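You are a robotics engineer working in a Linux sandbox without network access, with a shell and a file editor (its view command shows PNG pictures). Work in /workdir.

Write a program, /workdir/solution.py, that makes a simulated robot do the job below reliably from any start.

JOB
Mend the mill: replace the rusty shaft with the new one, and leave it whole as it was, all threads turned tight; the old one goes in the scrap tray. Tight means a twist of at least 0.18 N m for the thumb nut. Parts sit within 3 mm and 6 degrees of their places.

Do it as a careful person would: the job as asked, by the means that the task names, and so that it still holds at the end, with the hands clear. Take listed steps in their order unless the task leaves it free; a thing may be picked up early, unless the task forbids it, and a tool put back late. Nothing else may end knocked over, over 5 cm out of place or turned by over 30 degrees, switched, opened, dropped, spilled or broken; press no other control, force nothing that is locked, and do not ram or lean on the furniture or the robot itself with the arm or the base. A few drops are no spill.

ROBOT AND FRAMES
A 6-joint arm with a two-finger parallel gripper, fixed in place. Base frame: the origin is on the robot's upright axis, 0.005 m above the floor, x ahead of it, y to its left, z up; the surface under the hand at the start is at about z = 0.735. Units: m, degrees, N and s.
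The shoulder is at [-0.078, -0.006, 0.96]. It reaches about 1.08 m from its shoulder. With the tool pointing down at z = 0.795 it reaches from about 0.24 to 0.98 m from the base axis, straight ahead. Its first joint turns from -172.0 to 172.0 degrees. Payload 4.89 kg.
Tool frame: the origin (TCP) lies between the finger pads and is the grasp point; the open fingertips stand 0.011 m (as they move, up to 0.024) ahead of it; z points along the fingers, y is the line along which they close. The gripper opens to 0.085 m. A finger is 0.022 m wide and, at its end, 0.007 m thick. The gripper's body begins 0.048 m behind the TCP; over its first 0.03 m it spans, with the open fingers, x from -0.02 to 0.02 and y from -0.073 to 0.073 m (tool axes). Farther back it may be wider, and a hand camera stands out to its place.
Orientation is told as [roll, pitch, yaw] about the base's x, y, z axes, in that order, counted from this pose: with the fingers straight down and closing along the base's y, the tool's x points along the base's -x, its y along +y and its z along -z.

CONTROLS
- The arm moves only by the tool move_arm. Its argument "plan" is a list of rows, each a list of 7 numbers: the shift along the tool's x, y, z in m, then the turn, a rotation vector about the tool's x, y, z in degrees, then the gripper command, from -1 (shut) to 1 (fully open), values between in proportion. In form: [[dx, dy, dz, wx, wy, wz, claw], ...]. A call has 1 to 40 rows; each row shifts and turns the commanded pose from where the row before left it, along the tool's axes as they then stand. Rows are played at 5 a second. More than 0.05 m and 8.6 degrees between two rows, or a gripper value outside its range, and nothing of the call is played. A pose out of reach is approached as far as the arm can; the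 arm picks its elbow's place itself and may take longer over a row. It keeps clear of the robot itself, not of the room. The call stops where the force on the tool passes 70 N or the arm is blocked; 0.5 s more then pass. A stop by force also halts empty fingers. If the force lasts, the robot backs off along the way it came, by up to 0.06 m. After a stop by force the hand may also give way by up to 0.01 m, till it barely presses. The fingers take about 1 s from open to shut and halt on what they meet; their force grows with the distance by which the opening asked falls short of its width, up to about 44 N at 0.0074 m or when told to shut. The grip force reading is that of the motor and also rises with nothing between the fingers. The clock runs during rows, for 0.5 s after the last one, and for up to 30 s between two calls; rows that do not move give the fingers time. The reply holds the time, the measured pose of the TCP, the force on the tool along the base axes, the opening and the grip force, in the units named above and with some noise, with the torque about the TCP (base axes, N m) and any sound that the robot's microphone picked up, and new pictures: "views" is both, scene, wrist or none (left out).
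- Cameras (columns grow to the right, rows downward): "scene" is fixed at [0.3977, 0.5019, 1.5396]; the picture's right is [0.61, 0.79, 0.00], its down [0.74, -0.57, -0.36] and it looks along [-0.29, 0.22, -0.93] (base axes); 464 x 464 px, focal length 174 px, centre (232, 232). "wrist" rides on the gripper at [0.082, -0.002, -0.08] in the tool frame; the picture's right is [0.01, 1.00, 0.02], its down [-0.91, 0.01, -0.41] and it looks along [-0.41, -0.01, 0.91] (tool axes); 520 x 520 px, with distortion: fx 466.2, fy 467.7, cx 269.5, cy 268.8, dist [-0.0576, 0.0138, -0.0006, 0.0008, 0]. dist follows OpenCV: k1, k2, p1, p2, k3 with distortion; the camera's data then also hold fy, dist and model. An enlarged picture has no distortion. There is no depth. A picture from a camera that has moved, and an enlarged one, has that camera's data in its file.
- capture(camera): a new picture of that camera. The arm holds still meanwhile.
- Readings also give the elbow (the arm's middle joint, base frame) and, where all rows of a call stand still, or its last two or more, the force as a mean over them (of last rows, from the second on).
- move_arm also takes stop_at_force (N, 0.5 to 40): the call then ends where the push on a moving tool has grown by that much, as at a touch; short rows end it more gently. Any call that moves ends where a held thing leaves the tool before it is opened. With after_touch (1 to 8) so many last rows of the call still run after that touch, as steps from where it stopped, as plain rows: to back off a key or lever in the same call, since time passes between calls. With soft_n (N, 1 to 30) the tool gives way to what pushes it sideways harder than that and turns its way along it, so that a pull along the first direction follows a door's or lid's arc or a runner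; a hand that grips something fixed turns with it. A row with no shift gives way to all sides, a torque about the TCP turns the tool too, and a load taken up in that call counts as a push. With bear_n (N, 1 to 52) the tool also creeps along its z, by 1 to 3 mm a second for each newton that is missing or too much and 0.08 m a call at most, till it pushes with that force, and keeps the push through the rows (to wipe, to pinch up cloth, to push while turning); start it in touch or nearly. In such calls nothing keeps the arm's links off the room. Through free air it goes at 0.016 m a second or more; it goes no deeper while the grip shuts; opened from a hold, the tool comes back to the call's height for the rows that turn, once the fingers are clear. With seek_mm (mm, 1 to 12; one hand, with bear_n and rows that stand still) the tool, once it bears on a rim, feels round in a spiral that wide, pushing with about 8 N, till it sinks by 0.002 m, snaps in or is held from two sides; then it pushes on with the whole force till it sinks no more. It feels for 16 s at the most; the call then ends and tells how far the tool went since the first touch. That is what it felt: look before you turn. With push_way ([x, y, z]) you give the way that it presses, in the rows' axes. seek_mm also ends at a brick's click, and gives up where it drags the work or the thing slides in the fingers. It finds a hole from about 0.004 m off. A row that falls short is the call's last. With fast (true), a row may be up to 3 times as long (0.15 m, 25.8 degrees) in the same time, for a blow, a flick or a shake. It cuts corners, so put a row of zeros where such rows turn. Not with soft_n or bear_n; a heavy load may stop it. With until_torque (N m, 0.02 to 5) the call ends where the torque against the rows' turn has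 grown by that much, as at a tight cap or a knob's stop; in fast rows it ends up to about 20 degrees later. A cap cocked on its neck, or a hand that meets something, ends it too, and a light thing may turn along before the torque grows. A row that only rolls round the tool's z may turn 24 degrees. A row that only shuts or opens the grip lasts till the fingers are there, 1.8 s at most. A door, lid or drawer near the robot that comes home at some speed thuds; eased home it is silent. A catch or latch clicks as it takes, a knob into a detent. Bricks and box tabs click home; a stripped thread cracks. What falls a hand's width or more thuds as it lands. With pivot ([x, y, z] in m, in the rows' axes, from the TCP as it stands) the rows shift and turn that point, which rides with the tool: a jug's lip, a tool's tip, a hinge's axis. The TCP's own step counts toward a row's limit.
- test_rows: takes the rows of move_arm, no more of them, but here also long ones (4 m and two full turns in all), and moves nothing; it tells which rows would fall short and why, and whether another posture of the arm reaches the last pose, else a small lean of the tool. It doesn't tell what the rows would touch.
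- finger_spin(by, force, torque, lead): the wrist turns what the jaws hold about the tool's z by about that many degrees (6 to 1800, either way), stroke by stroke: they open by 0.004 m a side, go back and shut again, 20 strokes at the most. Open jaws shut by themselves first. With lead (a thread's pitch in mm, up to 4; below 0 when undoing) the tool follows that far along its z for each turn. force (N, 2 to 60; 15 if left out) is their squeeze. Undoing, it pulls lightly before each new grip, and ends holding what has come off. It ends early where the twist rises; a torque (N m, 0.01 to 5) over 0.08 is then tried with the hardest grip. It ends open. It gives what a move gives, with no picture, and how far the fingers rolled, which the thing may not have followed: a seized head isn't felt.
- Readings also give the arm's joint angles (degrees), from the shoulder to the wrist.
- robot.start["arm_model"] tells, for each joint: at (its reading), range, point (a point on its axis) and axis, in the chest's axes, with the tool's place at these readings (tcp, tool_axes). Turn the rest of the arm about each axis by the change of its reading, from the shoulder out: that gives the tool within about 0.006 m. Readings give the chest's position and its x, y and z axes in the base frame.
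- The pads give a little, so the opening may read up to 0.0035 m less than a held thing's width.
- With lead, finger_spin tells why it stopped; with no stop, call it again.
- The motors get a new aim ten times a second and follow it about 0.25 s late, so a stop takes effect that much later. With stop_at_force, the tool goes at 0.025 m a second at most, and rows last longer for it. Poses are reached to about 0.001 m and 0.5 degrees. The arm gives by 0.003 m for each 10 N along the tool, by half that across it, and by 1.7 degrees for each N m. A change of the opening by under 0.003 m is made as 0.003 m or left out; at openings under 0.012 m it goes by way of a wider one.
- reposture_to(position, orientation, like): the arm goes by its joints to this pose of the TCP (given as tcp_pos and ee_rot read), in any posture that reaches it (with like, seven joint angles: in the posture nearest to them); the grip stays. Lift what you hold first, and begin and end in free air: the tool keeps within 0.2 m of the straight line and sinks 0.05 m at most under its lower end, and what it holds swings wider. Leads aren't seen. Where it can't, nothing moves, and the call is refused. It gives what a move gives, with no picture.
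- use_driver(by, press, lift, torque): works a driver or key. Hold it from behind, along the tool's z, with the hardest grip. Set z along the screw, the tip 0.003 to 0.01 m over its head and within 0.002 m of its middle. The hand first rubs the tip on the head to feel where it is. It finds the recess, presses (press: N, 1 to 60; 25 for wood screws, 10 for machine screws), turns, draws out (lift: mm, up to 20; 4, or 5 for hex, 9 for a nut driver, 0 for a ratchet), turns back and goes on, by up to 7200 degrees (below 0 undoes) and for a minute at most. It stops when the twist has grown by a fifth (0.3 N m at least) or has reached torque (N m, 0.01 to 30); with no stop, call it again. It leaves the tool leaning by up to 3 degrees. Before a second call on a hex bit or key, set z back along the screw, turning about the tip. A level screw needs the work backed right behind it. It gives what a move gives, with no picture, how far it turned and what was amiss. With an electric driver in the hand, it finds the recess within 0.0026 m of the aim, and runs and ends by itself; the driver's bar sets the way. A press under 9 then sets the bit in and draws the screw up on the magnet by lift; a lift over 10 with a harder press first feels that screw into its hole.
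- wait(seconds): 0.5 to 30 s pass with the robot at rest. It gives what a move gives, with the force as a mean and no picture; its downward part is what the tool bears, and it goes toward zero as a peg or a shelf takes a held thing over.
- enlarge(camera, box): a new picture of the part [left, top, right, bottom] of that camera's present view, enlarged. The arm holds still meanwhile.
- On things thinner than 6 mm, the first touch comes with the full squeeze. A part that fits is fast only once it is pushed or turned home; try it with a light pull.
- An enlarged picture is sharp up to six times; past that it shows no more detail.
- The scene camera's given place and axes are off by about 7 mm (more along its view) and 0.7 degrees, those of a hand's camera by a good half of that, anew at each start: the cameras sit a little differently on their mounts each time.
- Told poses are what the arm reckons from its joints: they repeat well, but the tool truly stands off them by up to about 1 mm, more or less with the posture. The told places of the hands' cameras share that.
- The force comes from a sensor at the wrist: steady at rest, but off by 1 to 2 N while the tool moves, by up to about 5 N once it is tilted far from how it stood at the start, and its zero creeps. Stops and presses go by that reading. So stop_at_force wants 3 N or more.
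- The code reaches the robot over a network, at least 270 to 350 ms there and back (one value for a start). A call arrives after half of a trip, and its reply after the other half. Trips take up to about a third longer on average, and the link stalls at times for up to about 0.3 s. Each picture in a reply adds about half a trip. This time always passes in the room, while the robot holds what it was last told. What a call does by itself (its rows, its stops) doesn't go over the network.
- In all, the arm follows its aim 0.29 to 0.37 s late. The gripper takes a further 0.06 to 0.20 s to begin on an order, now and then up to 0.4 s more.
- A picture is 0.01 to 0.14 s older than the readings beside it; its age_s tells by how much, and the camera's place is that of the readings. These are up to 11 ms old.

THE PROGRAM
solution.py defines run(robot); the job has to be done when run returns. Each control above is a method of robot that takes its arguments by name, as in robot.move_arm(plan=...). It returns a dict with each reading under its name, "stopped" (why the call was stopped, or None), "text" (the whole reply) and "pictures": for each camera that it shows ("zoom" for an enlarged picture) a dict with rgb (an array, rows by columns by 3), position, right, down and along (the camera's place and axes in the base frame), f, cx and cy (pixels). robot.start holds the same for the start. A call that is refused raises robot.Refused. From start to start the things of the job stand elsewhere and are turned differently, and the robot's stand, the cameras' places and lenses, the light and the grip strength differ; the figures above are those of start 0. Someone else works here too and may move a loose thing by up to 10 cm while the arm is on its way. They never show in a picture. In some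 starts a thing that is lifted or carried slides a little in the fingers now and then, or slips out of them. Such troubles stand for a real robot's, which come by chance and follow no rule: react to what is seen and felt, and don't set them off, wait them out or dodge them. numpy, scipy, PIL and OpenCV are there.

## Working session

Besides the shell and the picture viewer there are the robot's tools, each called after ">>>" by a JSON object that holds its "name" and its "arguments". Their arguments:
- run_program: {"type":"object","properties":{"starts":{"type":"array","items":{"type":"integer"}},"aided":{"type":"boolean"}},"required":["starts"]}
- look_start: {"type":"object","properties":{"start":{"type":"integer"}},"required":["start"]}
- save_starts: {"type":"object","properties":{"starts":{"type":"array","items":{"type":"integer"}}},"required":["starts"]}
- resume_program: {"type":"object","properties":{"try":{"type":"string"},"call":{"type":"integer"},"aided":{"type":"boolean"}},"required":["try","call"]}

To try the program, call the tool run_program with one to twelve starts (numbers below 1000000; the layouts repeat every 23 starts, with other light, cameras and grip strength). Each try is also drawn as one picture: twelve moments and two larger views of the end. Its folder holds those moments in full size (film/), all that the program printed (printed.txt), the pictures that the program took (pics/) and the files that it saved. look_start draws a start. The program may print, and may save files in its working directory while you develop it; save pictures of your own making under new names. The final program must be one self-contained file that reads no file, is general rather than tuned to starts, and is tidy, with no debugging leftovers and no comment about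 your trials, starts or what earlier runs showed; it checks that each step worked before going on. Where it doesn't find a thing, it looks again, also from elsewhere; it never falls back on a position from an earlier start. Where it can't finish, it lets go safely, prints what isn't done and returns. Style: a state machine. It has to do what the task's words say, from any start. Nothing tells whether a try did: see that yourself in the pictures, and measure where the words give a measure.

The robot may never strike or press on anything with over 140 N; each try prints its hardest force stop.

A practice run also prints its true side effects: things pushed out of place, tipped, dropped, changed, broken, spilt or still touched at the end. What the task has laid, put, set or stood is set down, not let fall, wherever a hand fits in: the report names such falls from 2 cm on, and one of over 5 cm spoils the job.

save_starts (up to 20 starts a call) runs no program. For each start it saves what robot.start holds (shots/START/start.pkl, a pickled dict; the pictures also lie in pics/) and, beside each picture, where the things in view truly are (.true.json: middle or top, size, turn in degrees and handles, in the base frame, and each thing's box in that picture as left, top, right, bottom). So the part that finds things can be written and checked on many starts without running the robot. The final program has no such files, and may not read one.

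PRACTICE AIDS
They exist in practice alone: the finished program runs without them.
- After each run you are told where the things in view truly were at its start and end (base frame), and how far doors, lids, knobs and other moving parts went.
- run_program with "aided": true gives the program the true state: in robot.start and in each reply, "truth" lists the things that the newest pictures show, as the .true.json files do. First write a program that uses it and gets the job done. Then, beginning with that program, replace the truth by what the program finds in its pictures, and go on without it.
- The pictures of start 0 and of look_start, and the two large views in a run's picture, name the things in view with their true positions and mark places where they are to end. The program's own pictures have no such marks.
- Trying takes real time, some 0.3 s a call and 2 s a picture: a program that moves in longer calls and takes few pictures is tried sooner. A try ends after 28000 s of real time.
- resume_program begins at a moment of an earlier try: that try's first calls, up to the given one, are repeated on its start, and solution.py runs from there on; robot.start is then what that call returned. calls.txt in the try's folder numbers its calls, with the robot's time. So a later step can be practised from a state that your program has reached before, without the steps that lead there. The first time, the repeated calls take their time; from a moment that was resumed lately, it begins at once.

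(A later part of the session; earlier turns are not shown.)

```bash
cd /workdir && cat src/70_bench.py
```

```text
# ------------------------------------------------------------------------------------- bench

class Place(Enum):
    MILL = auto()      # in its seat
    TABLE = auto()     # upright on the table
    TRAY = auto()
    ASTRAY = auto()    # at rest in any other way
    HAND = auto()
    UNKNOWN = auto()


LOOSE = (Place.TABLE, Place.TRAY, Place.ASTRAY)
LEVEL = (0.003, 0.003, 0.0001, 0, 0, 4)    # how far a thing may be from a guess (m, degrees)
ANYHOW = (0.003, 0.003, 0.003, 6, 6, 4)
CLEARANCE = 0.018                          # how far the hand and its load pass over things (m)


class Thing:
    """A loose thing, with where it was last seen and, for a part, its seat."""

    def __init__(self, name, kind, size, pose, place, seat=None):
        self.name, self.kind, self.size = name, kind, size
        self.pose, self.place, self.seat = pose, place, seat

    def body(self, pose=None):
        return self.kind.shape, scaled(self.pose if pose is None else pose, self.size)

    def skin(self, pose=None):
        shape, pose = self.body(pose)
        return apply(pose, shape.skin)

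    def middle(self, pose=None):
        shape, pose = self.body(pose)
        return apply(pose, shape.middle)

    def resting(self, rotation, spot):
        """The pose with this rotation whose middle is over the spot and whose underside is on it."""
        return at(rotation, spot - np.append(self.middle(rotation)[:2], self.skin(rotation)[:, 2].min()))

    def ways_to_lie(self, rest):
        """The rotations that the thing can have in one of its rests."""
        period = (self.kind.period or 360) if 20 < tilt(turn(*rest)) < 160 else self.kind.period
        step = 15 if self.kind.shape.radius < 45 else 6
        return [turn(z=yaw) @ turn(*rest) for yaw in range(0, max(period, 1), step)]

    def same_way_round(self, pose):
        """Of the poses that look just like this one, the one least turned from the last."""
        twist = heading((inv(pose) @ self.pose)[:, 0])
        return pose @ turn(z=twist - (wrap(twist, self.kind.period) if self.kind.period else 0))

    def over_seat(self, pose):
        off = inv(self.seat) @ pose
        return np.hypot(*off[:2, 3]) < 0.005 and tilt(off) < 12

    def misfit(self, pose):
        """How far a pose is off the seat, where 1 is the most that will do."""
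        off = inv(self.seat) @ pose
        twist = abs(wrap(heading(off[:, 0]), self.kind.period)) if self.kind.period else 0
        return max(np.linalg.norm(off[:3, 3]) / 0.0024, max(tilt(off), twist) / 4.5)


def gap_to(points, bodies):
    """Each point's distance from the nearest body."""
    return np.min([np.ones(len(points))] + [
        shape.distance(apply(inv(pose), points)) * np.linalg.norm(pose[:3, 0])
        for shape, pose in bodies], axis=0)


class Bench:
    """The mill and the things about it: where they are, and how the hand gets round them."""
    CELL = 0.005

    def __init__(self, arm, mill, size):
        self.arm, self.mill, self.size, self.table = arm, mill, size, mill[2, 3]
        seats = [mill @ at(seat, seat[:3, 3] * size) for _, _, seat in STACK]
        self.parts = [Thing(name, kind, size, seat, Place.MILL, seat)
                      for (name, kind, _), seat in zip(STACK, seats)]
        self.new_shaft = Thing("new shaft", NEW_SHAFT_KIND, size, mill, Place.UNKNOWN, seats[0])
        self.tray = Thing("scrap tray", Kind(TRAY), MM, mill, Place.UNKNOWN)
        self.block = Thing("wooden block", Kind(BLOCK), size, mill, Place.UNKNOWN)
        self.things = [*self.parts, self.new_shaft, self.tray, self.block]

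    def bodies(self, but=None, places=(Place.MILL, *LOOSE)):
        frame = [(FRAME, scaled(self.mill, self.size))] if Place.MILL in places else []
        return frame + [thing.body() for thing in self.things
                        if thing is not but and thing.place in places]

    def on_table(self, point):
        return np.array([point[0], point[1], self.table])

    # getting about

    def can_go_down(self, tool):
        """Whether the arm can bring the hand straight down to a pose."""
        rise = max(0.03, self.table + 0.2 - tool[2, 3])
        return self.arm.reaches(tool) and self.arm.reaches(shift(z=rise) @ tool)

    def strain(self, tool, width, bodies):
        """How awkward and cramped a pose of the hand is; infinite where it can't be taken."""
        points = apply(tool, hand_points(width))
        if points[:, 2].min() < self.table or not self.can_go_down(tool):
            return np.inf
        room = gap_to(np.vstack([points + rise * UP for rise in (0, 0.02, 0.045)]), bodies).min()
        if room < 0.001:
            return np.inf
        return abs(self.arm.polar(tool)[2]) / 90 + 4 * max(0.0, 1 - room / 0.02) ** 2

    def pillars(self):
        """Upright cylinders (x, y, radius, top) round all solids; wide round what may be moved."""
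        rows = []
        for places, margin in (((Place.MILL,), 0.03), (LOOSE, 0.11)):
            for shape, pose in self.bodies(places=places):
                for skin in (apply(pose, solid.skin()) for solid in shape.solids):
                    middle = skin[:, :2].mean(axis=0)
                    radius = np.linalg.norm(skin[:, :2] - middle, axis=1).max()
                    rows.append([*middle, radius + margin, skin[:, 2].max() + CLEARANCE])
        return np.array(rows)

    def carrying_heights(self, poses, load):
        """The least height for each tool pose at which hand and load pass over what is near."""
        x, y, radius, top = self.pillars().T
        heights = []
        for pose in poses:
            points = apply(pose, np.vstack([hand_points(self.arm.width), load]))
            near = np.hypot(points[:, :1] - x, points[:, 1:2] - y) < radius
            floor = np.maximum((near * top).max(axis=1), self.table + 0.05)
            heights.append(pose[2, 3] + (floor - points[:, 2]).max())
        return np.array(heights)

    def carry(self, goal, load):
        """Queues a low, gentle way to above a pose; load is the held points in the tool frame."""
        arm, poses = self.arm, self.arm.arc(goal, 0.025)
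        heights = ndimage.maximum_filter1d(self.carrying_heights(poses, load), 3)
        heights = np.minimum(np.maximum.accumulate(heights), np.maximum.accumulate(heights[::-1])[::-1])
        poses = [arm.within_reach(shift(z=z - pose[2, 3]) @ pose) for pose, z in zip(poses, heights)]
        arm.line(poses[0], 0.03).pause(1)
        for pose in poses[1:]:
            arm.line(pose, 0.03)
        return arm.pause(1)

    def aloft(self, pose):
        """The tool pose, raised if need be till the hand is above everything."""
        ceiling = self.pillars()[:, 3].max()
        return shift(z=max(0.0, ceiling - apply(pose, hand_points(0.02))[:, 2].min())) @ pose

    def travel(self, goal, jaws):
        """Queues the empty hand's way up, across and down to a pose, with an opening."""
        arm = self.arm
        poses = [arm.within_reach(self.aloft(pose)) for pose in arm.arc(goal)]
        arm.line(poses[0], 0.03).pause(1)
        for pose in poses[1:]:
            arm.line(pose, 0.048)
        return arm.jaws(jaws).line(goal, 0.03)

    def view(self, target, distance, swing=0.0, lean=0.0):
        """Looks at a point with the empty hand, from swing degrees off the arm's own direction."""
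        arm = self.arm
        options = itertools.product(range(-48, 49, 12), (1, 0.6, 0))
        for extra, share in sorted(options, key=lambda option: abs(option[0]) - 45 * option[1]):
            yaw = arm.bearing(target) + share * swing
            pose = self.aloft(arm.viewpoint(target, distance, yaw, lean + extra))
            if arm.reaches(pose):
                break
        return self.travel(pose, jaws=arm.OPEN).glance()

    # finding things

    def refine(self, thing, pose, views, spread=LEVEL, about=None, blur=(3, 2, 1.5, 1, 1)):
        """The thing's pose fitted to the views; spread is along and round the axes of about."""
        about = shift(*thing.middle(pose)) if about is None else about
        start = inv(about) @ pose
        x, _ = fit(views, lambda x, _: [thing.body(about @ nudge(x) @ start)], spread,
                   self.bodies(thing), blur)
        return about @ nudge(x) @ start

    def belief(self, thing, pose, views):
        return odds(views, *thing.body(pose), self.bodies(thing))[0]

    def best_of(self, thing, poses, views, radius=0.016, spread=LEVEL, plane=np.eye(4)):
        """The poses near those given that suit the views best, with their odds, the best first."""
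        shifted = best_shifts(views, thing.kind.shape, [thing.body(pose)[1] for pose in poses],
                              self.bodies(thing), radius, 4, plane)
        starts = [scaled(pose, 1 / thing.size) for pose in shifted]
        found = [self.refine(thing, pose, views, spread, at(plane, thing.middle(pose))) for pose in starts]
        return best_first((self.belief(thing, pose, views), pose) for pose in found)

    def matching_patches(self, thing, rest, views, radius):
        """Poses on the table at which the thing's footprint best covers something unknown."""
        bodies, ways, matches = self.bodies(thing), thing.ways_to_lie(rest), []
        grid = level_grid(self.on_table(thing.middle()), radius, 0.004)
        height = min(0.018, 0.4 * np.ptp(thing.skin(turn(*rest))[:, 2]))
        level, _ = tint_map(views, unlike_table, grid + height * UP, bodies)
        level *= gap_to(grid.reshape(-1, 3) + 0.007 * UP, bodies).reshape(level.shape) > 0.002
        patch = level_grid(np.zeros(3), 0.088, 0.004)
        for way in ways:
            shape, pose = thing.body(thing.resting(way, 0.002 * UP))
            foot = shape.hides(apply(inv(pose), patch.reshape(-1, 3)), apply(inv(pose), 5 * UP))
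            foot = ndimage.binary_fill_holes(foot.reshape(patch.shape[:2]))
            rim = ndimage.binary_dilation(foot, iterations=4) & ~ndimage.binary_dilation(foot)
            matches.append(cv2.filter2D(level, -1, foot / foot.sum() - 1.2 * rim / rim.sum()))
        matches = np.stack(matches, axis=2)
        best = matches.max(axis=2)
        peaks = (best == ndimage.maximum_filter(best, 9)) & (best > 0)
        peaks = best_first(zip(best[peaks], grid[peaks], matches[peaks]))[:25]
        return [thing.resting(ways[way], spot) for rank, (_, spot, match) in enumerate(peaks)
                for way in np.argsort(-match)[:12 if rank < 6 else 2]]

    def search_table(self, thing, views, radius):
        """The thing's likeliest pose in each of its rests, on the table round its last place."""
        found, bodies = [], self.bodies(thing)
        for rest in [(0, 0, 0), *thing.kind.rests]:
            poses = self.matching_patches(thing, rest, views, radius)
            found += [(score, pose) for score, pose in self.best_of(thing, poses, views, 0.03)
                      if np.median(gap_to(thing.skin(pose), bodies)) > 0.004][:1]
            found and log("   search", thing.name, rest, round(found[-1][0]), found[-1][1][:3, 3])  #DEV
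            if found and found[-1][0] > 150:
                break
        return best_first(found)

    def search_mill(self, part, views):
        """The part's likeliest poses over its seat and on the mill's plate."""
        over = [shift(z=z * self.size) @ part.seat for z in np.arange(0, part.kind.entry + 1, 1.5)]
        if part.kind is CRANK_KIND:
            over = [at(way, pose[:3, 3]) for pose in over[::3] for way in part.ways_to_lie((0, 0, 0))]
        spots = [apply(scaled(self.mill, self.size), (x, y, PLATE.high[2]))
                 for x in (-60, -30, 0, 30, 60) for y in (-45, -15, 15, 45)]
        found = self.best_of(part, over, views, 0.004, ANYHOW)[:1]
        for rest in [(0, 0, 0), *part.kind.rests]:
            poses = [part.resting(way, spot) for spot in spots for way in part.ways_to_lie(rest)]
            found += self.best_of(part, poses, views, 0.016, ANYHOW)[:1]
        log("   on mill", part.name, [(round(score), pose[:3, 3].round(3).tolist(), round(tilt(pose))) for score, pose in found])  #DEV
        return found

    def find_block(self, views):
        """Scans the table for the block by its edges, as it has the table's own colour."""
        block, bodies = self.block, self.bodies(self.block)
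        spots = level_grid(self.mill[:3, 3], 0.3, 0.06).reshape(-1, 3)
        spots = spots[gap_to(spots, bodies) > 0.005]
        ways = [turn(z=yaw) @ turn(x=tip) for tip in (0, 90) for yaw in range(0, 90 + tip, 10)]
        poses = []
        for view in views[-2:]:
            seen = [block.body(block.resting(way, spot))[1]
                    for spot in spots[view.sees(spots, bodies)] for way in ways]
            poses += [scaled(pose, 1 / block.size) for pose in best_shifts([view], BLOCK, seen, [], 0.03, 30)]
        for score, pose in self.best_of(block, poses, views, 0.01)[:1]:
            log("   block", round(score), pose[:3, 3], round(tilt(pose)))  #DEV
            if score > 100:
                block.pose, block.place = pose, Place.TABLE

    def find_tray(self, views, radius):
        """Fits the tray, whose size is not known, to the darkest patch; tells whether it is there."""
        tray, found = self.tray, []
        bodies = self.bodies(tray)
        centre = self.on_table(tray.middle()) + 0.017 * UP
        for spot in itertools.islice(blobs(views, dark, 0.12, centre, radius, bodies), 1):
            grid = level_grid(spot, 0.13, 0.004)
            level = ndimage.uniform_filter(tint_map(views, dark, grid, bodies)[0], 3)
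            patches, _ = ndimage.label(ndimage.binary_opening(level > level.max() / 2, iterations=5))
            cells = grid[patches == patches[len(grid) // 2, len(grid) // 2]]
            middle, sides, yaw = cv2.minAreaRect(cells[:, :2].astype(np.float32))
            start = shift(*middle, self.table) @ turn(z=yaw + 90 * (sides[1] > sides[0]))
            for stretch in itertools.product((-0.06, 0.06), (-0.08, 0.04), (-0.12, 0.02)):
                x, _ = fit(views, lambda x, _: [(TRAY, scaled(start @ nudge(x), MM * (1 + x[6:])))],
                           [0.01, 0.01, 0, 0, 0, 6, 0.06, 0.06, 0.08], bodies, (5, 4, 3, 2, 1.5),
                           np.append(np.zeros(6), stretch))
                pose, size = start @ nudge(x), MM * (1 + x[6:])
                found.append((odds(views, TRAY, scaled(pose, size), bodies)[0], pose, size))
        score, pose, size = max(found, key=lambda item: item[0], default=(0, None, None))
        log("   tray", round(score), None if pose is None else (pose[:3, 3], heading(pose[:, 0]), size * 1000))  #DEV
        if score > 30:
            tray.pose, tray.size, tray.place = pose, size, Place.TABLE
        return score > 30

    def follow_tray(self, views):
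        """Finds the tray again, near where it was; tells whether it is there."""
        tray = self.tray
        poses = [tray.pose @ shift(*offset) @ turn(z=yaw) for yaw in range(-12, 13, 4)
                 for offset in level_grid(np.zeros(3), 0.1, 0.05).reshape(-1, 3)]
        score, pose = self.best_of(tray, poses, views, 0.027)[0]
        log("   tray still there", round(score), (pose - tray.pose)[:3, 3] * 1000); show(views, [tray.body(pose)], "tray")  #DEV
        if score > 40:
            tray.pose = pose
        return score > 40

    def search_views(self, centre):
        """Yields growing lists of views of the table: of a spot, and then of all around it."""
        centre, views = self.on_table(centre), []
        around = turn(z=self.arm.bearing(centre))
        for offset, swings in (((0, 0), (-40, 40)), ((-0.16, 0), (0,)), ((0, -0.2), (0, 60)),
                               ((0, 0.2), (0, -60)), ((0.16, 0), (-70, 70)), ((-0.16, -0.25), (0,)),
                               ((-0.16, 0.25), (0,))):
            target = centre + apply(around, [*offset, 0.02])
            views = views + [self.view(target, 0.42, swing) for swing in swings]
            yield views

    def look_closely(self, thing, pose):
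        """Two near views of a thing, from sides where nothing hides it."""
        arm, middle, bodies = self.arm, thing.middle(pose), self.bodies(thing)

        def shown(swing):
            eye = (arm.viewpoint(middle, 0.3, arm.bearing(middle) + swing, 10) @ arm.first.told)[:3, 3]
            points = thing.skin(pose)[::5]
            return np.mean(~np.any([shape.hides(apply(inv(place), points), apply(inv(place), eye))
                                    for shape, place in bodies], axis=0)) - abs(swing) / 400

        return [self.view(middle, 0.3, max((side * swing for swing in (30, 55, 80)), key=shown), 10)
                for side in (-1, 1)]

    def confirm(self, thing, pose, views=None):
        """Looks closely at a pose; if the thing is there, notes how it lies."""
        views, middle = views or self.look_closely(thing, pose), thing.middle(pose)
        spot = np.append(middle[:2], thing.skin(pose)[:, 2].min())
        floor = self.table + 0.003 * self.over_tray([middle])
        if spot[2] < floor + 0.008:
            pose, spot[2] = shift(z=floor - spot[2]) @ pose, floor
        score, pose = self.best_of(thing, [pose], views, 0.01)[0]
        if thing.place is not Place.TABLE:
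            others = [thing.resting(way, spot) for rest in [(0, 0, 0), *thing.kind.rests]
                      for way in thing.ways_to_lie(rest)]
            for poses, spread in ((others, LEVEL), ([pose], ANYHOW), (others, ANYHOW)):
                better, other = self.best_of(thing, poses, views, 0.01, spread)[0]
                if better > score + 8 + 0.15 * abs(score):
                    score, pose = better, other
        log("   confirm", thing.name, round(score), pose[:3, 3], round(tilt(pose))); truth(_JOB[0], thing, pose); show(views, [thing.body(pose)], "confirm", self.bodies(thing))  #DEV
        if score < 30:
            return False
        standing = tilt(pose) < 5 and pose[2, 3] < self.table + 0.002
        thing.pose, thing.place = thing.same_way_round(pose), Place.TABLE if standing else Place.ASTRAY
        return True

    def hunt(self, thing):
        """Searches for a thing, farther and farther from its last place."""
        thing.place, tried = Place.UNKNOWN, []
        near_mill = thing.seat is not None and apart(thing.pose, self.mill) < 0.3
        for views in self.search_views(thing.middle()):
            radius = min(0.45, 0.08 + 0.06 * len(views))
            if thing is self.tray:
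                if self.find_tray(views, radius + 0.2):
                    return True
                continue
            found = self.search_table(thing, views, radius)
            if near_mill and len(views) == 2:
                close = [self.view(self.mill[:3, 3] + 0.11 * UP, 0.27, swing, 5) for swing in (80, 0, -80)]
                found += self.search_mill(thing, close)
            for score, pose in best_first(found):
                if score > 15 and all(np.linalg.norm(thing.middle(pose) - old) > 0.012 for old in tried):
                    tried.append(thing.middle(pose))
                    if self.confirm(thing, pose):
                        return True
        return False

    def sits_right(self, part, views):
        """Whether the views show a part in its seat."""
        heights = np.arange(0, part.kind.catch + 1, 1.5) * self.size
        spread = (0.0005, 0.0005, 0.002, 2, 2, 3)
        home = self.refine(part, part.seat, views, spread)
        score, pose = self.best_of(part, [shift(z=z) @ part.seat for z in heights], views, 0.002, spread)[0]
        if score < self.belief(part, home, views) + 10:
            score, pose = self.belief(part, home, views), home
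        log("   sits", part.name, round(score), round(part.misfit(pose), 2), (inv(part.seat) @ pose)[:3, 3] * 1000, rotvec(inv(part.seat) @ pose)); truth(_JOB[0], part, part.seat)  #DEV
        return score > 10 and part.misfit(pose) < 1

    def over_tray(self, points):
        return np.all(np.abs(apply(inv(self.tray.body()[1]), points)[:, :2]) < TRAY.high[:2])

    def in_tray(self, thing):
        return self.over_tray(thing.skin()) and thing.skin()[:, 2].max() < self.table + 0.05

    def bare(self, views, bodies, unseen):
        """A grid on the table round the mill, and each point's distance from what isn't bare table.

        unseen tells whether places that none of the views shows count as taken.
        """
        grid = level_grid(self.mill[:3, 3], 0.36, self.CELL)
        level, count = tint_map(views, unlike_table, grid + 0.008 * UP, bodies)
        taken = (ndimage.gaussian_filter(level, 1.2) > 0.55) | (unseen & (count == 0))
        return grid, self.CELL * ndimage.distance_transform_edt(np.pad(~taken, 1))[1:-1, 1:-1]
```

```bash
cd /workdir && sed -n 1,360p src/80_job.py
```

```text
# --------------------------------------------------------------------------------------- job

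TABLE_GUESS = 0.735   # the table's rough height (m)
PITCH = 0.88          # the studs' thread (mm)
THREAD = 0.005        # how far over its seat a nut takes the thread (m)
STROKE = 330.0        # how far the wrist turns a nut in one grip (degrees)
SNUG = 0.11           # the twist at which a nut has met the bar (N m)
TIGHT = 0.28          # the twist that the nuts are done up to (N m)


class State(Enum):
    FIND_MILL = auto()
    SURVEY = auto()
    CHOOSE = auto()
    LOCATE = auto()
    GRASP = auto()
    UNSCREW = auto()
    LIFT = auto()
    PARK = auto()
    SCRAP = auto()
    SEAT = auto()
    PRESS = auto()
    SCREW = auto()
    TIGHTEN = auto()
    INSPECT = auto()
    RECOVER = auto()
    GIVE_UP = auto()
    WITHDRAW = auto()
    DONE = auto()


class Hopeless(Exception):
    """The job can't be finished."""


class Job:
    """The state machine. Each state is the method of its name and returns the next state."""

    def __init__(self, robot):
        self.robot, self.arm = robot, Arm(robot)
        self.bench = None
        self.views = []           # of the table, before anything was moved
        self.part = None          # the part being worked on
        self.goal = None          # the state that takes it where it is to go
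        self.hold = None          # the grasp on it
        self.grip = None          # its pose in the tool frame while it is held
        self.target = None        # where it enters the mill
        self.threaded = set()     # the nuts that are on their threads
        self.tight = False        # whether they have been done up
        self.pressed = False      # whether the crank has been felt to be home
        self.buried = False       # whether a stray part has to be uncovered
        self.shunned = []         # poses of the hand at which it met something
        self.tries = Counter()

    def run(self):
        state = State.FIND_MILL
        state = restore(self, state)  #DEV
        while state is not State.DONE:
            log(state.name, self.part.name if self.part else "", "t", self.arm.reply["time_s"], "call", self.robot.calls); checkpoint(self, state)  #DEV
            try:
                state = getattr(self, state.name.lower())()
            except (Trouble, Hopeless, self.robot.Refused) as trouble:
                print(f"{state.name.lower()}: {trouble}")
                log("!! TROUBLE", repr(trouble))  #DEV
                if state in (State.GIVE_UP, State.WITHDRAW):
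                    state = State.WITHDRAW if state is State.GIVE_UP else State.DONE
                elif isinstance(trouble, Hopeless) or not self.bench:
                    state = State.GIVE_UP
                else:
                    state = State.RECOVER

    def attempt(self, what, limit):
        self.tries[what] += 1
        if self.tries[what] > limit:
            raise Hopeless(f"could not {what}")

    # finding the mill and what lies about it

    def find_mill(self):
        """Sweeps the camera over the table, and faces each green patch that may be the mill."""
        arm = self.arm
        first = arm.polar(arm.pose)[0]
        for bearing in sorted(range(-100, 101, 25), key=lambda angle: abs(angle - first)):
            spots = self.green_spots(self.sweep_to(bearing, 8))
            if spots:
                distance = np.hypot(*(spots[0] - arm.shoulder)[:2])
                lean = np.degrees(np.arctan2(distance - 0.47, 0.4)) - 24
                guess = self.spot_mill(self.sweep_to(np.clip(arm.bearing(spots[0]), -100, 100), lean))
                if guess is not None and self.measure_mill(guess):
                    self.threaded = set(self.nuts())
                    return State.SURVEY
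        raise Hopeless("the mill is nowhere to be seen")

    def sweep_to(self, bearing, lean):
        above_base = shift(*self.arm.shoulder[:2], TABLE_GUESS + 0.4)
        return self.swing_to(above_base @ turn(z=bearing) @ shift(0.55) @ down(0, lean))

    def swing_to(self, pose):
        for step in self.arm.arc(pose)[1:]:
            self.arm.line(self.arm.within_reach(step), 0.048)
        self.views.append(self.arm.jaws(self.arm.OPEN).glance())
        return self.views[-1]

    def green_spots(self, view):
        centre = np.append(self.arm.shoulder[:2], TABLE_GUESS + 0.074)
        return list(itertools.islice(blobs([view], green, 0.13, centre, 1.05, [], surround=2), 3))

    def spot_mill(self, view):
        """The mill's rough pose, found by its green plate, or None."""
        poses = [scaled(shift(*spot[:2], TABLE_GUESS) @ turn(z=yaw), MM)
                 for spot in self.green_spots(view) for yaw in range(0, 180, 5)]
        found = []
        for pose, flip in itertools.product(best_shifts([view], FRAME, poses, [], 0.045, 5), (0, 180)):
            start = scaled(pose, 1 / MM) @ turn(z=flip)
            x, _ = fit([view], lambda x, _: whole_mill(scaled(start @ nudge(x), MM * (1 + x[6]))),
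                       [0.01, 0.01, 0.005, 0, 0, 4, 0.04], blur=(8, 6, 4, 3, 2, 2))
            bodies = whole_mill(scaled(start @ nudge(x), MM * (1 + x[6])))
            found.append((sum(odds([view], *body, bodies)[0] for body in bodies), start @ nudge(x)))
        score, pose = max(found, key=lambda item: item[0], default=(0, None))
        log("   mill odds", round(score))  #DEV
        return pose if score > 100 else None

    def measure_mill(self, guess):
        """Fits the mill's pose and size and the camera's mount to views from several sides."""
        arm, heart = self.arm, guess[:3, 3] + 0.12 * UP
        bearing = arm.bearing(heart)
        for distance, swing, lean in ((0.26, -75, 0), (0.27, 0, 35), (0.24, 0, 0), (0.26, 75, 0)):
            self.swing_to(shift(z=0.02 * (lean > 0)) @ arm.viewpoint(heart, distance, bearing + swing, lean))
        for side in (0.12, -0.16):
            target = guess[:3, 3] + apply(turn(z=bearing), [-0.1, side, 0])
            self.swing_to(arm.viewpoint(target, 0.5, arm.bearing(target), 0))

        def model(x, view):
            view.remount(nudge(x[7:]))
            return whole_mill(scaled(guess @ nudge(x), MM * (1 + x[6])))

        views, found = self.views[-7:], []
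        spread = np.array([0.02, 0.02, 0.02, 0, 0, 3, 0.04, 0.005, 0.004, 0.008, 0.6, 0.6, 0.6])
        ray = (heart - views[0].eye) @ guess[:3, :3]
        for height in (-0.012, 0.004, 0.02):
            x = np.append(ray * height / ray[2], np.zeros(10))
            x, _ = fit(views, model, np.append(spread[:6], spread[6:] / 5), blur=(16, 12, 9, 7), start=x)
            found.append(fit(views, model, spread, blur=(6, 5, 4, 3, 2, 1.5, 1), start=x))
        x, support = fit(views, lambda x, view: model(x, view) + view.hand(), spread,
                         blur=(1.5, 1, 1), start=max(found, key=lambda item: item[1])[0])
        log("   mill", round(support, 2), (guess @ nudge(x))[:3, 3], heading((guess @ nudge(x))[:, 0]), "k", x[6], "mount", x[7:10] * 1000, x[10:], "moved", x[:3] * 1000)  #DEV
        if support < 0.53:
            return False
        arm.mount = nudge(x[7:])
        for view in self.views:
            view.remount(arm.mount)
        self.bench = Bench(arm, guess @ nudge(x), MM * (1 + x[6]))
        return True

    def survey(self):
        bench, shaft = self.bench, self.bench.new_shaft
        if not (bench.find_tray(self.views, 0.6) or bench.hunt(bench.tray)):
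            raise Hopeless("the scrap tray is nowhere to be seen")
        bench.find_block(self.views)
        for score, pose in bench.search_table(shaft, self.views, 0.4)[:1]:
            if score > 150:
                shaft.pose, shaft.place = pose, Place.TABLE
        if shaft.place is Place.UNKNOWN and not bench.hunt(shaft):
            raise Hopeless("the new shaft is nowhere to be seen")
        return State.CHOOSE

    # the order of work

    def nuts(self):
        return [part for part in self.bench.parts if part.kind is NUT_KIND]

    def stack(self):
        """The parts of the mended mill, from the bottom up."""
        return [self.bench.new_shaft, *self.bench.parts[1:]]

    def strays(self):
        return [part for part in self.bench.parts if part.place in (Place.ASTRAY, Place.UNKNOWN)]

    def choose(self):
        """Picks the next part and where it goes. Parts over a stray one come off first."""
        rusty = self.bench.parts[0]
        seated = [part for part in [rusty, *self.stack()] if part.place is Place.MILL]
        missing = [part for part in self.stack() if part.place is not Place.MILL]
        if self.buried:
            self.buried = False
            self.part, self.goal = seated[-1], State.PARK
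        elif self.strays():
            self.part = self.strays()[-1]
            its_turn = rusty.place is Place.TRAY and self.part is missing[0]
            self.goal = State.SEAT if its_turn else State.PARK
        elif rusty.place is not Place.TRAY:
            self.part, self.goal = seated[-1] if rusty in seated else rusty, State.PARK
        elif len(self.threaded) == 2 and not self.tight:
            return State.TIGHTEN
        elif missing:
            self.part, self.goal = missing[0], State.SEAT
        else:
            return State.INSPECT if self.pressed else State.PRESS
        if self.part is rusty:
            self.goal = State.SCRAP
        return State.LOCATE

    def dig_out(self, complaint, near):
        """A part near the mill that can't be seen or reached may lie under others in it."""
        if self.bench.parts[1].place is not Place.MILL or apart(self.part.pose, self.bench.mill) > near:
            raise Hopeless(complaint)
        print(complaint)
        self.buried = True
        return State.CHOOSE

    def locate(self):
        """With the hand still empty, looks at where the part is to go and at the part."""
        bench, part = self.bench, self.part
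        self.attempt(f"pick up the {part.name}", 10)
        if self.goal is State.SCRAP and not bench.hunt(bench.tray):
            raise Hopeless("the scrap tray is nowhere to be seen")
        if part.place is not Place.MILL:
            if not (part.place in LOOSE and bench.confirm(part, part.pose) or bench.hunt(part)):
                return self.dig_out(f"the {part.name} is nowhere to be seen", 0.2)
            if self.goal is State.SCRAP and bench.in_tray(part):
                part.place = Place.TRAY
            elif part.misfit(part.pose) < 1 and part.kind is not NUT_KIND:
                part.place = Place.MILL
            if part.place is {State.PARK: Place.TABLE, State.SCRAP: Place.TRAY, State.SEAT: Place.MILL}[self.goal]:
                return State.CHOOSE
        if part.kind in ON_SHAFT and part.over_seat(part.pose):
            self.goal = State.PARK
        if self.goal is State.SEAT:
            self.target = self.way_in(part)
        return State.GRASP

    def way_in(self, part):
        """The part's seat, moved over to the shaft's square end if the part is threaded on that."""
        bench, shaft = self.bench, self.bench.new_shaft
        if part.kind not in ON_SHAFT:
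            return part.seat
        end = Thing("square end", Kind(SQUARE_END), shaft.size, shaft.seat, Place.MILL)
        views, bodies = [], bench.bodies(shaft)
        for swing in (-35, 35):
            bench.view(end.middle(), 0.17, swing, 5)
            views.append(self.arm.zoom(end.middle(), 0.04))
        poses = [end.body(shaft.seat @ turn(z=yaw))[1] for yaw in range(-45, 45, 5)]
        start = scaled(best_shifts(views, SQUARE_END, poses, bodies, 0.0036, 1)[0], 1 / end.size)
        x, support = fit(views, lambda x, _: [end.body(start @ nudge(x))],
                         [0.001, 0.001, 0.0005, 0, 0, 4], bodies, (3, 2, 2, 1.5))
        off = inv(shaft.seat) @ start @ nudge(x)
        log("   square", round(support, 2), off[:3, 3] * 1000, heading(off[:, 0])); truth(self, shaft, start @ nudge(x)); show(views, [end.body(start @ nudge(x))], "square")  #DEV
        if support < 0.35:
            raise Trouble("the shaft's end is not where it should be")
        twist = wrap(heading(off[:, 0]), 90) if part.kind is CRANK_KIND else 0
        return at(bench.mill, part.seat[:3, 3]) @ shift(*off[:2, 3]) @ turn(z=twist)

    # taking a part

    def plan_grasp(self, part, pose, holds):
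        """The easiest of the holds on a part: its cost, the hold, and the pose as the hold has it.

        A round part can be taken from any side, but is kept the way round it was where that is easy.
        """
        bench, kind, options = self.bench, part.kind, []
        loose = bench.bodies(part, LOOSE)
        bodies = loose if part.over_seat(pose) else bench.bodies(part)
        spins = [0] if kind.period else range(0, 360, 15)
        if not kind.period and part.over_seat(pose):
            pose, spins = pose @ turn(z=-heading((inv(part.seat) @ pose)[:, 0])), [0]
        elif not kind.period and 5 < tilt(pose) < 175:
            pose = pose @ turn(z=heading(pose[2, :2]))
        for rank, hold in enumerate(holds):
            tool, gap = hold.tool(part.size), hold.gap * MM
            cost = 0.4 * rank + 5 * (hold not in kind.grasps)
            if self.goal is State.SEAT and hold in kind.grasps:
                cost += bench.strain(self.target @ tool, gap, loose)
            for spin in spins:
                taken = pose @ turn(z=spin)
                turned = spin != 0 and part is not bench.new_shaft
                hand = taken @ tool
                failed = sum(apart(hand, bad) < 0.015 and np.linalg.norm(rotvec(inv(hand) @ bad)) < angle
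                             for bad in self.shunned for angle in (8, 40))
                extra = bench.strain(hand, gap, bodies) + 1.5 * turned + 10 * abs(hand[2, 1]) + 2 * failed
                options.append((cost + extra, hold, taken))
        return min(options, key=lambda option: option[0])

    def make_room(self):
        """A part that the hand can't get at is freed of its nearest neighbour on the table."""
        bench, part = self.bench, self.part
        self.attempt(f"get the hand to the {part.name}", 8)
        near = [(-gap_to(part.skin(), [other.body()]).min(), other) for other in self.stack()
                if other is not part and other.place is Place.TABLE]
        for closeness, other in best_first(near):
            if closeness > -0.05 and bench.confirm(other, other.pose):
                self.part, self.goal = other, State.PARK
                return State.GRASP
        return self.dig_out(f"the hand can't get at the {part.name}", 0.11)

    def grasp(self):
        arm, bench, part = self.arm, self.bench, self.part
        holds = part.kind.grasps + ([] if part.over_seat(part.pose) else part.kind.righting)
        cost, self.hold, pose = self.plan_grasp(part, part.pose, holds)
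        tool, gap = self.hold.tool(part.size), self.hold.gap * MM
        log("   plan", round(cost, 2), tuple(self.hold), "rel yaw", round(self.arm.polar(pose @ tool)[2]))  #DEV
        if np.isinf(cost):
            return self.make_room()
        tips = apply(pose @ tool, hand_points(gap)[:6])[:, 2].min()
        hover = max(0.045, part.skin()[:, 2].max() + 0.02 - tips)
        view = bench.travel(shift(z=hover) @ pose @ tool, jaws=gap).look()
        score, seen = bench.best_of(part, [pose], [view], 0.002 if part.over_seat(pose) else 0.006)[0]
        log("   seen", round(score), round(bench.belief(part, pose, [view])), (seen - pose)[:3, 3] * 1000, rotvec(inv(pose) @ seen)); truth(self, part, seen); show([view], [part.body(seen)], "seen", bench.bodies(part))  #DEV
        if part.place is Place.TABLE and (score < 5 or score > bench.belief(part, pose, [view]) + 40):
            return State.LOCATE
        part.pose = seen if part.place is Place.MILL and part.kind.period and score > 15 else pose
        arm.line(shift(z=hover - 0.012) @ part.pose @ tool).pause().play()
        arm.trim()
        goal = (part.pose @ tool)[2, 3]
        if arm.lower(goal, 5.0, 0.004) and arm.pose[2, 3] > goal + 0.002:
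            self.shunned.append(part.pose @ tool)
            raise Trouble(f"the fingers met something on their way to the {part.name}")
        return State.UNSCREW if part in self.threaded else State.LIFT

    def lift(self):
        arm, bench, part = self.arm, self.bench, self.part
        view = arm.jaws(0).look()
        if abs(arm.width - self.hold.width * part.size) > min(0.004, 0.6 * self.hold.width * MM):
            raise Trouble(f"the fingers missed the {part.name}")
        pads = at(turn(z=heading(arm.pose[:, 1]) - 90), arm.pose[:3, 3])
        seen = bench.refine(part, part.pose, [view], (0.00015, 0.001, 0.00015, 0, 0, 2), pads,
                            (5, 3, 2, 1.5, 1))
        log("   gripped", arm.width, (seen - part.pose)[:3, 3] @ pads[:3, :3] * 1000); truth(self, part, seen)  #DEV
        self.grip = inv(arm.pose) @ seen
        clear = part.seat[2, 3] + part.kind.entry * part.size + 0.006 - seen[2, 3]
        height = max(0.012, clear * part.over_seat(part.pose))
        part.place, arm.held_width = Place.HAND, arm.width
        if arm.rise(height, 0.005).play(stop_at_force=15):
            raise Trouble(f"the {part.name} is stuck")
        self.see_grip()
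        return self.goal if self.hold in part.kind.grasps or self.goal is State.SCRAP else State.PARK

    def see_grip(self):
        """Plays the queued rows, and sees whether the part has slid in the fingers."""
        arm, bench, part = self.arm, self.bench, self.part
        view = arm.look()
        held = arm.pose @ self.grip
        pads = arm.pose @ shift(z=finger_reach(arm.width) - 0.008) @ turn(x=90)
        poses = [pads @ turn(z=angle) @ inv(pads) @ held for angle in range(-24, 25, 3)]
        score, seen = bench.best_of(part, poses, [view], 0.011, (0.002, 0.002, 0.0005, 1, 1, 4), pads)[0]
        near = bench.refine(part, held, [view], (0.0001, 0.0001, 0.0001, 0.2, 0.2, 0.2), pads, (2, 1.5))
        gain = score - max(bench.belief(part, pose, [view]) for pose in (held, near))
        moved = np.linalg.norm(view.project(part.skin(seen)) - view.project(part.skin(held)), axis=1)
        log("   grip", round(score), "gain", round(gain), "px", round(np.median(moved), 1), (inv(arm.pose) @ seen - self.grip)[:3, 3] * 1000, rotvec(inv(arm.pose) @ seen @ inv(self.grip)), "w", arm.width, "SLID" * bool(gain > 12 and np.median(moved) > 3))  #DEV
        if gain > 12 and np.median(moved) > 3:
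            self.grip = inv(arm.pose) @ seen
        part.pose = arm.pose @ self.grip
        truth(self, part, part.pose); show([view], [part.body()], "grip", bench.bodies(part))  #DEV
        view.held = [part.body()]
        return view

    def carry(self, pose):
        """Takes the held part to above a pose, and sees how it sits in the fingers."""
        self.bench.carry(pose @ inv(self.grip), self.part.skin(self.grip))
        return self.see_grip()
```

```bash
cd /workdir && sed -n 361,700p src/80_job.py
```

```text
    def steer(self, pose, step=0.02):
        """Queues a straight move of the held part to a pose."""
        return self.arm.line(pose @ inv(self.grip), step)

    def descend(self, pose, height):
        """Queues the held part's way to right above a pose and down to a height over it."""
        above = shift(z=self.part.pose[2, 3] - pose[2, 3]) @ pose
        self.steer(above).pause(1)
        return self.steer(shift(z=height) @ pose, 0.015)

    def release(self, place):
        """Lets go, draws the hand up, and takes a picture."""
        arm, part = self.arm, self.part
        part.pose, part.place, arm.held_width = arm.pose @ self.grip, place, None
        return arm.jaws(self.hold.gap * MM).pause().rise(0.02, 0.01).rise(0.025).look()

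    # putting a part down

    def set_down(self, pose, place):
        """Sets the held part down at a pose, feeling for what it is to rest on."""
        arm, part = self.arm, self.part
        self.descend(pose, 0.05)
        self.see_grip()
        goal = (pose @ inv(self.grip))[2, 3]
        touched = (self.steer(shift(z=0.009) @ pose, 0.005).play(stop_at_force=6)
                   or arm.lower(goal - 0.012))
        log("   set down at", round((arm.pose[2, 3] - goal) * 1000, 1), touched)  #DEV
        if not touched or arm.pose[2, 3] > goal + 0.007:
            self.shunned.append(pose @ inv(self.grip))
            raise Trouble(f"the {part.name} does not come to rest where it should")
        self.release(place)

    def parking(self, part, views):
        """Yields poses for the held part on bare table, upright if the hold allows it.

        They begin before the mill, on the side where the part belongs.
        """
        arm, bench, hold = self.arm, self.bench, self.hold
        bodies, centre = bench.bodies(part), bench.mill[:3, 3]
        grid, room = bench.bare(self.views, whole_mill(scaled(bench.mill, bench.size)), True)
        for view in views:
            room = np.minimum(room, bench.bare([view], bodies, False)[1])
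        front = 2 * part.seat[:3, 3] - centre - apply(turn(z=arm.bearing(centre)), [0.14, 0, 0])
        spots = grid[::3, ::3][room[::3, ::3] > 0.04]
        spots = spots[np.argsort(np.linalg.norm((spots - front) @ bench.mill[:3, :2] * [1, 1.5], axis=1))]
        yaw = arm.bearing(front) + 30 if hold in part.kind.righting else heading(arm.pose[:, 1]) - 90
        next_holds = part.kind.grasps + [other for other in part.kind.righting if not other.tip]
        for margin, spot in itertools.product((0.04, 0.02), spots):
            pose = part.resting(turn(z=yaw) @ turn(y=hold.tip) @ turn(z=-hold.yaw), spot)
            skin, tool = part.skin(pose), pose @ inv(self.grip)
            cells = np.round((skin - grid[0, 0])[:, :2] / bench.CELL).astype(int).clip(0, len(room) - 1)
            if (room[cells[:, 0], cells[:, 1]].min() > 0.75 * margin and gap_to(skin, bodies).min() > margin
                    and bench.can_go_down(tool) and all(apart(tool, bad) > 0.05 for bad in self.shunned)
                    and gap_to(apply(tool, hand_points(hold.gap * MM)), bodies).min() > 0.6 * margin
                    and not (hold.tip and np.isinf(self.plan_grasp(part, pose, next_holds)[0]))):
                yield pose

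    def park(self):
        """Carries the part over a bare spot, sees that it is still bare, and sets the part down."""
        part, views, last = self.part, [], None
        for _ in range(4):
            pose = next(self.parking(part, views), last)
            if pose is None:
                raise Hopeless(f"there is no room to put the {part.name} down")
            log("   spot", pose[:3, 3])  #DEV
            if last is not None and apart(pose, last) < 0.04:
                break
            views, last = views + [self.carry(pose)], pose
        self.set_down(pose, Place.TABLE if tilt(pose) < 5 else Place.ASTRAY)
        return State.CHOOSE

    def bed_in_tray(self):
        """How the held shaft can best be laid in the tray."""
        bench, shaft, tray = self.bench, self.part, self.bench.tray
        options = []
        for askew, end, side in itertools.product((0, 12, -12), (0, 180), (1, -1)):
            lying = turn(y=side * shaft.kind.rests[0][1]) @ turn(z=-self.hold.yaw)
            pose = shaft.resting(turn(z=heading(tray.pose[:, 0]) + askew + end) @ lying,
                                 tray.pose[:3, 3] + 0.003 * UP)
            tool = shift(z=0.008) @ pose @ inv(self.grip)
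            options.append((bench.strain(tool, self.hold.gap * MM, bench.bodies(tray)) + abs(askew) / 30, pose))
        cost, pose = min(options, key=lambda option: option[0])
        if np.isinf(cost):
            raise Hopeless("the hand can't get at the scrap tray")
        return pose

    def scrap(self):
        """Carries the shaft over the tray, sees that the tray is still there, and lays the shaft in."""
        bench, bed = self.bench, self.bed_in_tray()
        self.attempt("lay the rusty shaft in the tray", 6)
        view = self.carry(bed)
        log("   tray belief", round(bench.belief(bench.tray, bench.tray.pose, [view]))); show([view], [bench.tray.body()], "traycheck")  #DEV
        if bench.belief(bench.tray, bench.tray.pose, [view]) < -15:
            return State.PARK
        self.set_down(bed, Place.ASTRAY)
        self.check_scrap()
        return State.CHOOSE

    def check_scrap(self):
        """Looks whether the rusty shaft lies in the tray."""
        bench, shaft = self.bench, self.bench.parts[0]
        shaft.place = Place.ASTRAY
        views = bench.look_closely(shaft, shaft.pose)
        if bench.follow_tray(views) and bench.confirm(shaft, shaft.pose, views) and bench.in_tray(shaft):
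            shaft.place = Place.TRAY
        return shaft.place is Place.TRAY

    def push_to(self, pose, slack):
        """Feels the held part down to a pose, seeking its hole where it catches."""
        arm = self.arm
        goal = (pose @ inv(self.grip))[2, 3]
        for reach in (3, 3, 5, None):
            if not arm.lower(goal - 0.003) or arm.pose[2, 3] < goal + slack:
                log("   down", round((arm.pose[2, 3] - goal) * 1000, 1))  #DEV
                return True
            log("   CAUGHT", round((arm.pose[2, 3] - goal) * 1000, 1))  #DEV
            if reach is None or self.part.kind is HOPPER_KIND:
                return False
            arm.pause(3).play(bear_n=6, seek_mm=reach)
            log("   seek", arm.reply.get("the tool went since the first touch"), arm.reply["time_s"])  #DEV
            arm.aim = arm.pose
            arm.rise(0.002).pause(1).play()
            arm.aim = arm.pose

    def seat(self):
        arm, bench, part, target = self.arm, self.bench, self.part, self.target
        self.attempt(f"seat the {part.name}", 9)
        self.pressed = False
        entry, slack = part.kind.entry * part.size, min(0.006, part.kind.catch * part.size / 2)
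        self.carry(target)
        self.descend(target, entry + 0.012)
        self.see_grip()
        self.steer(shift(z=entry + 0.005) @ target).pause().play()
        arm.trim()
        if part.kind is BAR_KIND:
            seated = self.push_to(shift(z=entry - 0.007) @ target, 0.002)
            if seated:
                self.steer(shift(z=entry - 0.01) @ part.seat).pause().play()
                seated = self.push_to(part.seat, slack)
        else:
            seated = self.push_to(shift(z=THREAD * (part.kind is NUT_KIND)) @ target, slack)
        if not seated:
            arm.rise(entry, 0.005).play()
            return State.SEAT if self.tries[f"seat the {part.name}"] % 3 else State.PARK
        if part.kind is NUT_KIND:
            return State.SCREW
        if part.kind is CRANK_KIND:
            self.steer(at(bench.mill, (arm.pose @ self.grip)[:3, 3])).pause().play()
        view = self.release(Place.ASTRAY)
        if bench.sits_right(part, [view]) or bench.sits_right(part, bench.look_closely(part, part.seat)):
            part.pose, part.place = part.seat, Place.MILL
        return State.CHOOSE

    def press(self):
        """Presses the crank's hub home with the fingertips. One that stays high comes off again."""
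        arm, bench, crank = self.arm, self.bench, self.bench.parts[-1]
        tools = [at(bench.mill, crank.seat[:3, 3]) @ hold.tool(crank.size) for hold in HUB_PRESSES]
        tool = min(tools, key=lambda pose: abs(arm.polar(pose)[2]))
        bench.travel(shift(z=0.015) @ tool, jaws=HUB_PRESSES[0].gap * MM).pause().play()
        arm.trim()
        self.pressed = any(arm.lower(tool[2, 3] - 0.004, force) and arm.pose[2, 3] < tool[2, 3] + 0.0014
                           for force in (4, 10))
        high = arm.pose[2, 3] - tool[2, 3]
        log("   pressed", self.pressed, round(high * 1000, 1))  #DEV
        arm.rise(0.009, 0.003).rise(0.02).play()
        if self.pressed:
            return State.CHOOSE
        self.attempt("press the crank home", 2)
        self.part, self.goal, crank.pose = crank, State.PARK, shift(z=max(0.0, high)) @ crank.seat
        return State.GRASP

    # the nuts

    def nut_tool(self, nut, height):
        """The tool's pose for turning a nut that stands at a height over its seat."""
        return shift(z=height) @ nut.seat @ NUT_KIND.grasps[0].tool(nut.size)

    def regrip_nut(self, wrist):
        """Opens, rolls the wrist to an angle and shuts on the nut again."""
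        arm, hold = self.arm, NUT_KIND.grasps[0]
        arm.jaws(hold.gap * MM).roll(wrist - arm.wrist).pause().jaws(0).play()
        if abs(arm.width - hold.width * self.bench.size) > 0.003:
            raise Trouble("there is no nut between the fingers")

    def turn_nut(self, angle, **stop):
        """Turns the nut by one stroke of the wrist; tells whether its twist stopped that."""
        self.regrip_nut(-angle / 2)
        return self.arm.roll(angle, PITCH * MM * angle / 360).play(**stop)

    def on_thread(self):
        """Pulls lightly on the gripped nut; tells whether its thread holds it."""
        arm = self.arm
        arm.pause(3).play()
        z, force = arm.pose[2, 3], arm.reply["mean force"][2]
        arm.rise(0.004, 0.002).pause(4).play()
        risen, pull = arm.pose[2, 3] - z, force - arm.reply["mean force"][2]
        log("   pull", round(risen * 1000, 1), round(pull, 1), force, "err", round((z - arm.aim[2, 3] + .004) * 1000, 1))  #DEV
        arm.rise(-0.004).play()
        return pull > 3 and risen < 0.003

    def unscrew(self):
        arm, nut = self.arm, self.part
        self.tight = False
        for stroke in range(12):
            self.turn_nut(-STROKE)
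            if stroke >= 3 and not self.on_thread():
                self.threaded.discard(nut)
                nut.pose = shift(z=THREAD) @ nut.seat
                arm.jaws(self.hold.gap * MM).line(at(arm.aim, self.nut_tool(nut, THREAD)[:3, 3]))
                self.regrip_nut(0)
                nut.pose = at(arm.pose @ inv(self.hold.tool(nut.size)), nut.pose[:3, 3])
                return State.LIFT
        raise Trouble(f"the {nut.name} does not come off")

    def screw(self):
        """Starts the nut on its thread and runs it down to a little short of the bar."""
        arm, nut = self.arm, self.part
        nut.pose, nut.place, arm.held_width = shift(z=THREAD) @ nut.seat, Place.ASTRAY, None
        arm.jaws(self.hold.gap * MM).line(self.nut_tool(nut, THREAD)).pause().play()
        arm.trim()
        self.regrip_nut(-75)
        arm.roll(150, 0.001).play()
        for _ in range(5):
            stopped = self.turn_nut(STROKE, until_torque=SNUG)
            log("   run", stopped, arm.reply["torque"], arm.reply["wrist_force"], arm.pose[2, 3])  #DEV
            if stopped:
                break
        if not self.on_thread():
            raise Trouble(f"the {nut.name} has not taken its thread")
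        self.threaded.add(nut)
        nut.pose, nut.place = nut.seat, Place.MILL
        self.leave_nut()
        return State.CHOOSE

    def nut_gap(self, nut):
        """How far a nut is seen to stand over its seat."""
        bench, middle = self.bench, nut.middle(nut.seat)
        bench.view(middle, 0.2, 0, 30)
        view = self.arm.zoom(middle, 0.05)
        seen = bench.refine(nut, shift(z=0.001) @ nut.seat, [view], (1e-4, 1e-4, 0.002, 0, 0, 0),
                            blur=(5, 3, 2, 1.5))
        log("   gap", nut.name, round((seen[2, 3] - nut.seat[2, 3]) * 1000, 2)); truth(self, nut, seen); show([view], [nut.body(seen)], "gap")  #DEV
        return seen[2, 3] - nut.seat[2, 3]

    def to_nut(self, nut):
        arm, tool = self.arm, self.nut_tool(nut, 0.0005)
        self.bench.travel(shift(z=0.015) @ tool, jaws=NUT_KIND.grasps[0].gap * MM).pause().play()
        arm.trim()
        if arm.lower(tool[2, 3], 5.0, 0.004) and arm.pose[2, 3] > tool[2, 3] + 0.002:
            raise Trouble(f"the fingers met something on their way to the {nut.name}")

    def leave_nut(self):
        self.arm.jaws(NUT_KIND.grasps[0].gap * MM).pause(1).rise(0.02).roll(-self.arm.wrist).play()

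    def tighten(self):
        """Brings the nuts down in turn, so that the bar stays level, until neither gives."""
        arm, nuts = self.arm, self.nuts()
        self.attempt("tighten the nuts", 4)
        lead = (self.nut_gap(nuts[0]) - self.nut_gap(nuts[1])) / (PITCH * MM) * 360
        angle, firm, snug = min(abs(lead) + 70, STROKE), 0, False
        for nut in (nuts if lead > 0 else nuts[::-1]) * 12:
            self.to_nut(nut)
            if snug:
                firm = firm + 1 if arm.spin(100, PITCH, TIGHT) else 0
            else:
                snug = self.turn_nut(angle, until_torque=SNUG)
                log("   snug", nut.name, snug, round(arm.wrist + angle / 2), arm.reply["torque"], arm.reply["wrist_force"])  #DEV
                angle = 140
            self.leave_nut()
            if firm == 4:
                self.tight = True
                return State.CHOOSE
        raise Trouble("the nuts do not come tight")

    # ending

    def inspect(self):
        """Looks the mill and the tray over once more."""
        bench, crank = self.bench, self.bench.parts[-1]
        self.attempt("get everything to stay in its place", 3)
        views = [bench.view(bench.mill[:3, 3] + 0.13 * UP, 0.25, swing, 20) for swing in (-45, 0, 45)]
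        askew = [part for part in bench.parts[2:] if not bench.sits_right(part, views)]
        if askew == [crank]:
            crank.place = Place.ASTRAY
            return State.CHOOSE
        if not self.check_scrap():
            return State.CHOOSE
        for part in askew:
            print(f"Not done: the {part.name} does not look to be in its place.")
        if not askew:
            print("The mill is mended and the rusty shaft lies in the scrap tray.")
        return State.WITHDRAW

    def recover(self):
        """Backs off. A part still held is put down; a lost one will be looked for."""
        arm, part = self.arm, self.part
        self.attempt("get over its troubles", 25)
        arm.halt()
        if arm.held_width:
            arm.line(arm.within_reach(shift(z=0.03) @ arm.aim), 0.005).play(stop_at_force=25)
            return State.SCRAP if self.goal is State.SCRAP else State.PARK
        if part and part.place is Place.HAND:
            part.pose, part.place = between(part.pose, arm.pose @ self.grip, 0.7), Place.UNKNOWN
            fallen(self)  #DEV
        elif arm.claw == -1:
            arm.jaws(arm.width + 0.008).pause(1)
        arm.line(arm.within_reach(shift(z=0.04) @ arm.aim), 0.01).play()
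        return State.CHOOSE

    def give_up(self):
        """Sets down what is held, and says what is left undone."""
        bench, self.arm.rows = self.bench, []
        undone = ["the mill was not found"] if not bench else [
            f"the {part.name} is not in the mill" for part in self.stack() if part.place is not Place.MILL]
        if bench and bench.parts[0].place is not Place.TRAY:
            undone.append("the rusty shaft is not in the scrap tray")
        if bench and not self.tight:
            undone.append("the nuts have not been tightened")
        print("Not done: " + "; ".join(undone or ["the last check"]) + ".")
        if self.arm.held_width:
            self.park()
        return State.WITHDRAW

    def withdraw(self):
        arm = self.arm
        arm.halt()
        if arm.held_width:
            arm.lower(self.bench.table)
            self.release(Place.ASTRAY)
        elif arm.claw == -1:
            arm.jaws(arm.width + 0.008)
        arm.rise(max(0.0, TABLE_GUESS + 0.33 - arm.aim[2, 3]), 0.02).pause().play()
        return State.DONE


def run(robot):
    robot = Spy(robot)  #DEV
    Job(robot).run()
```

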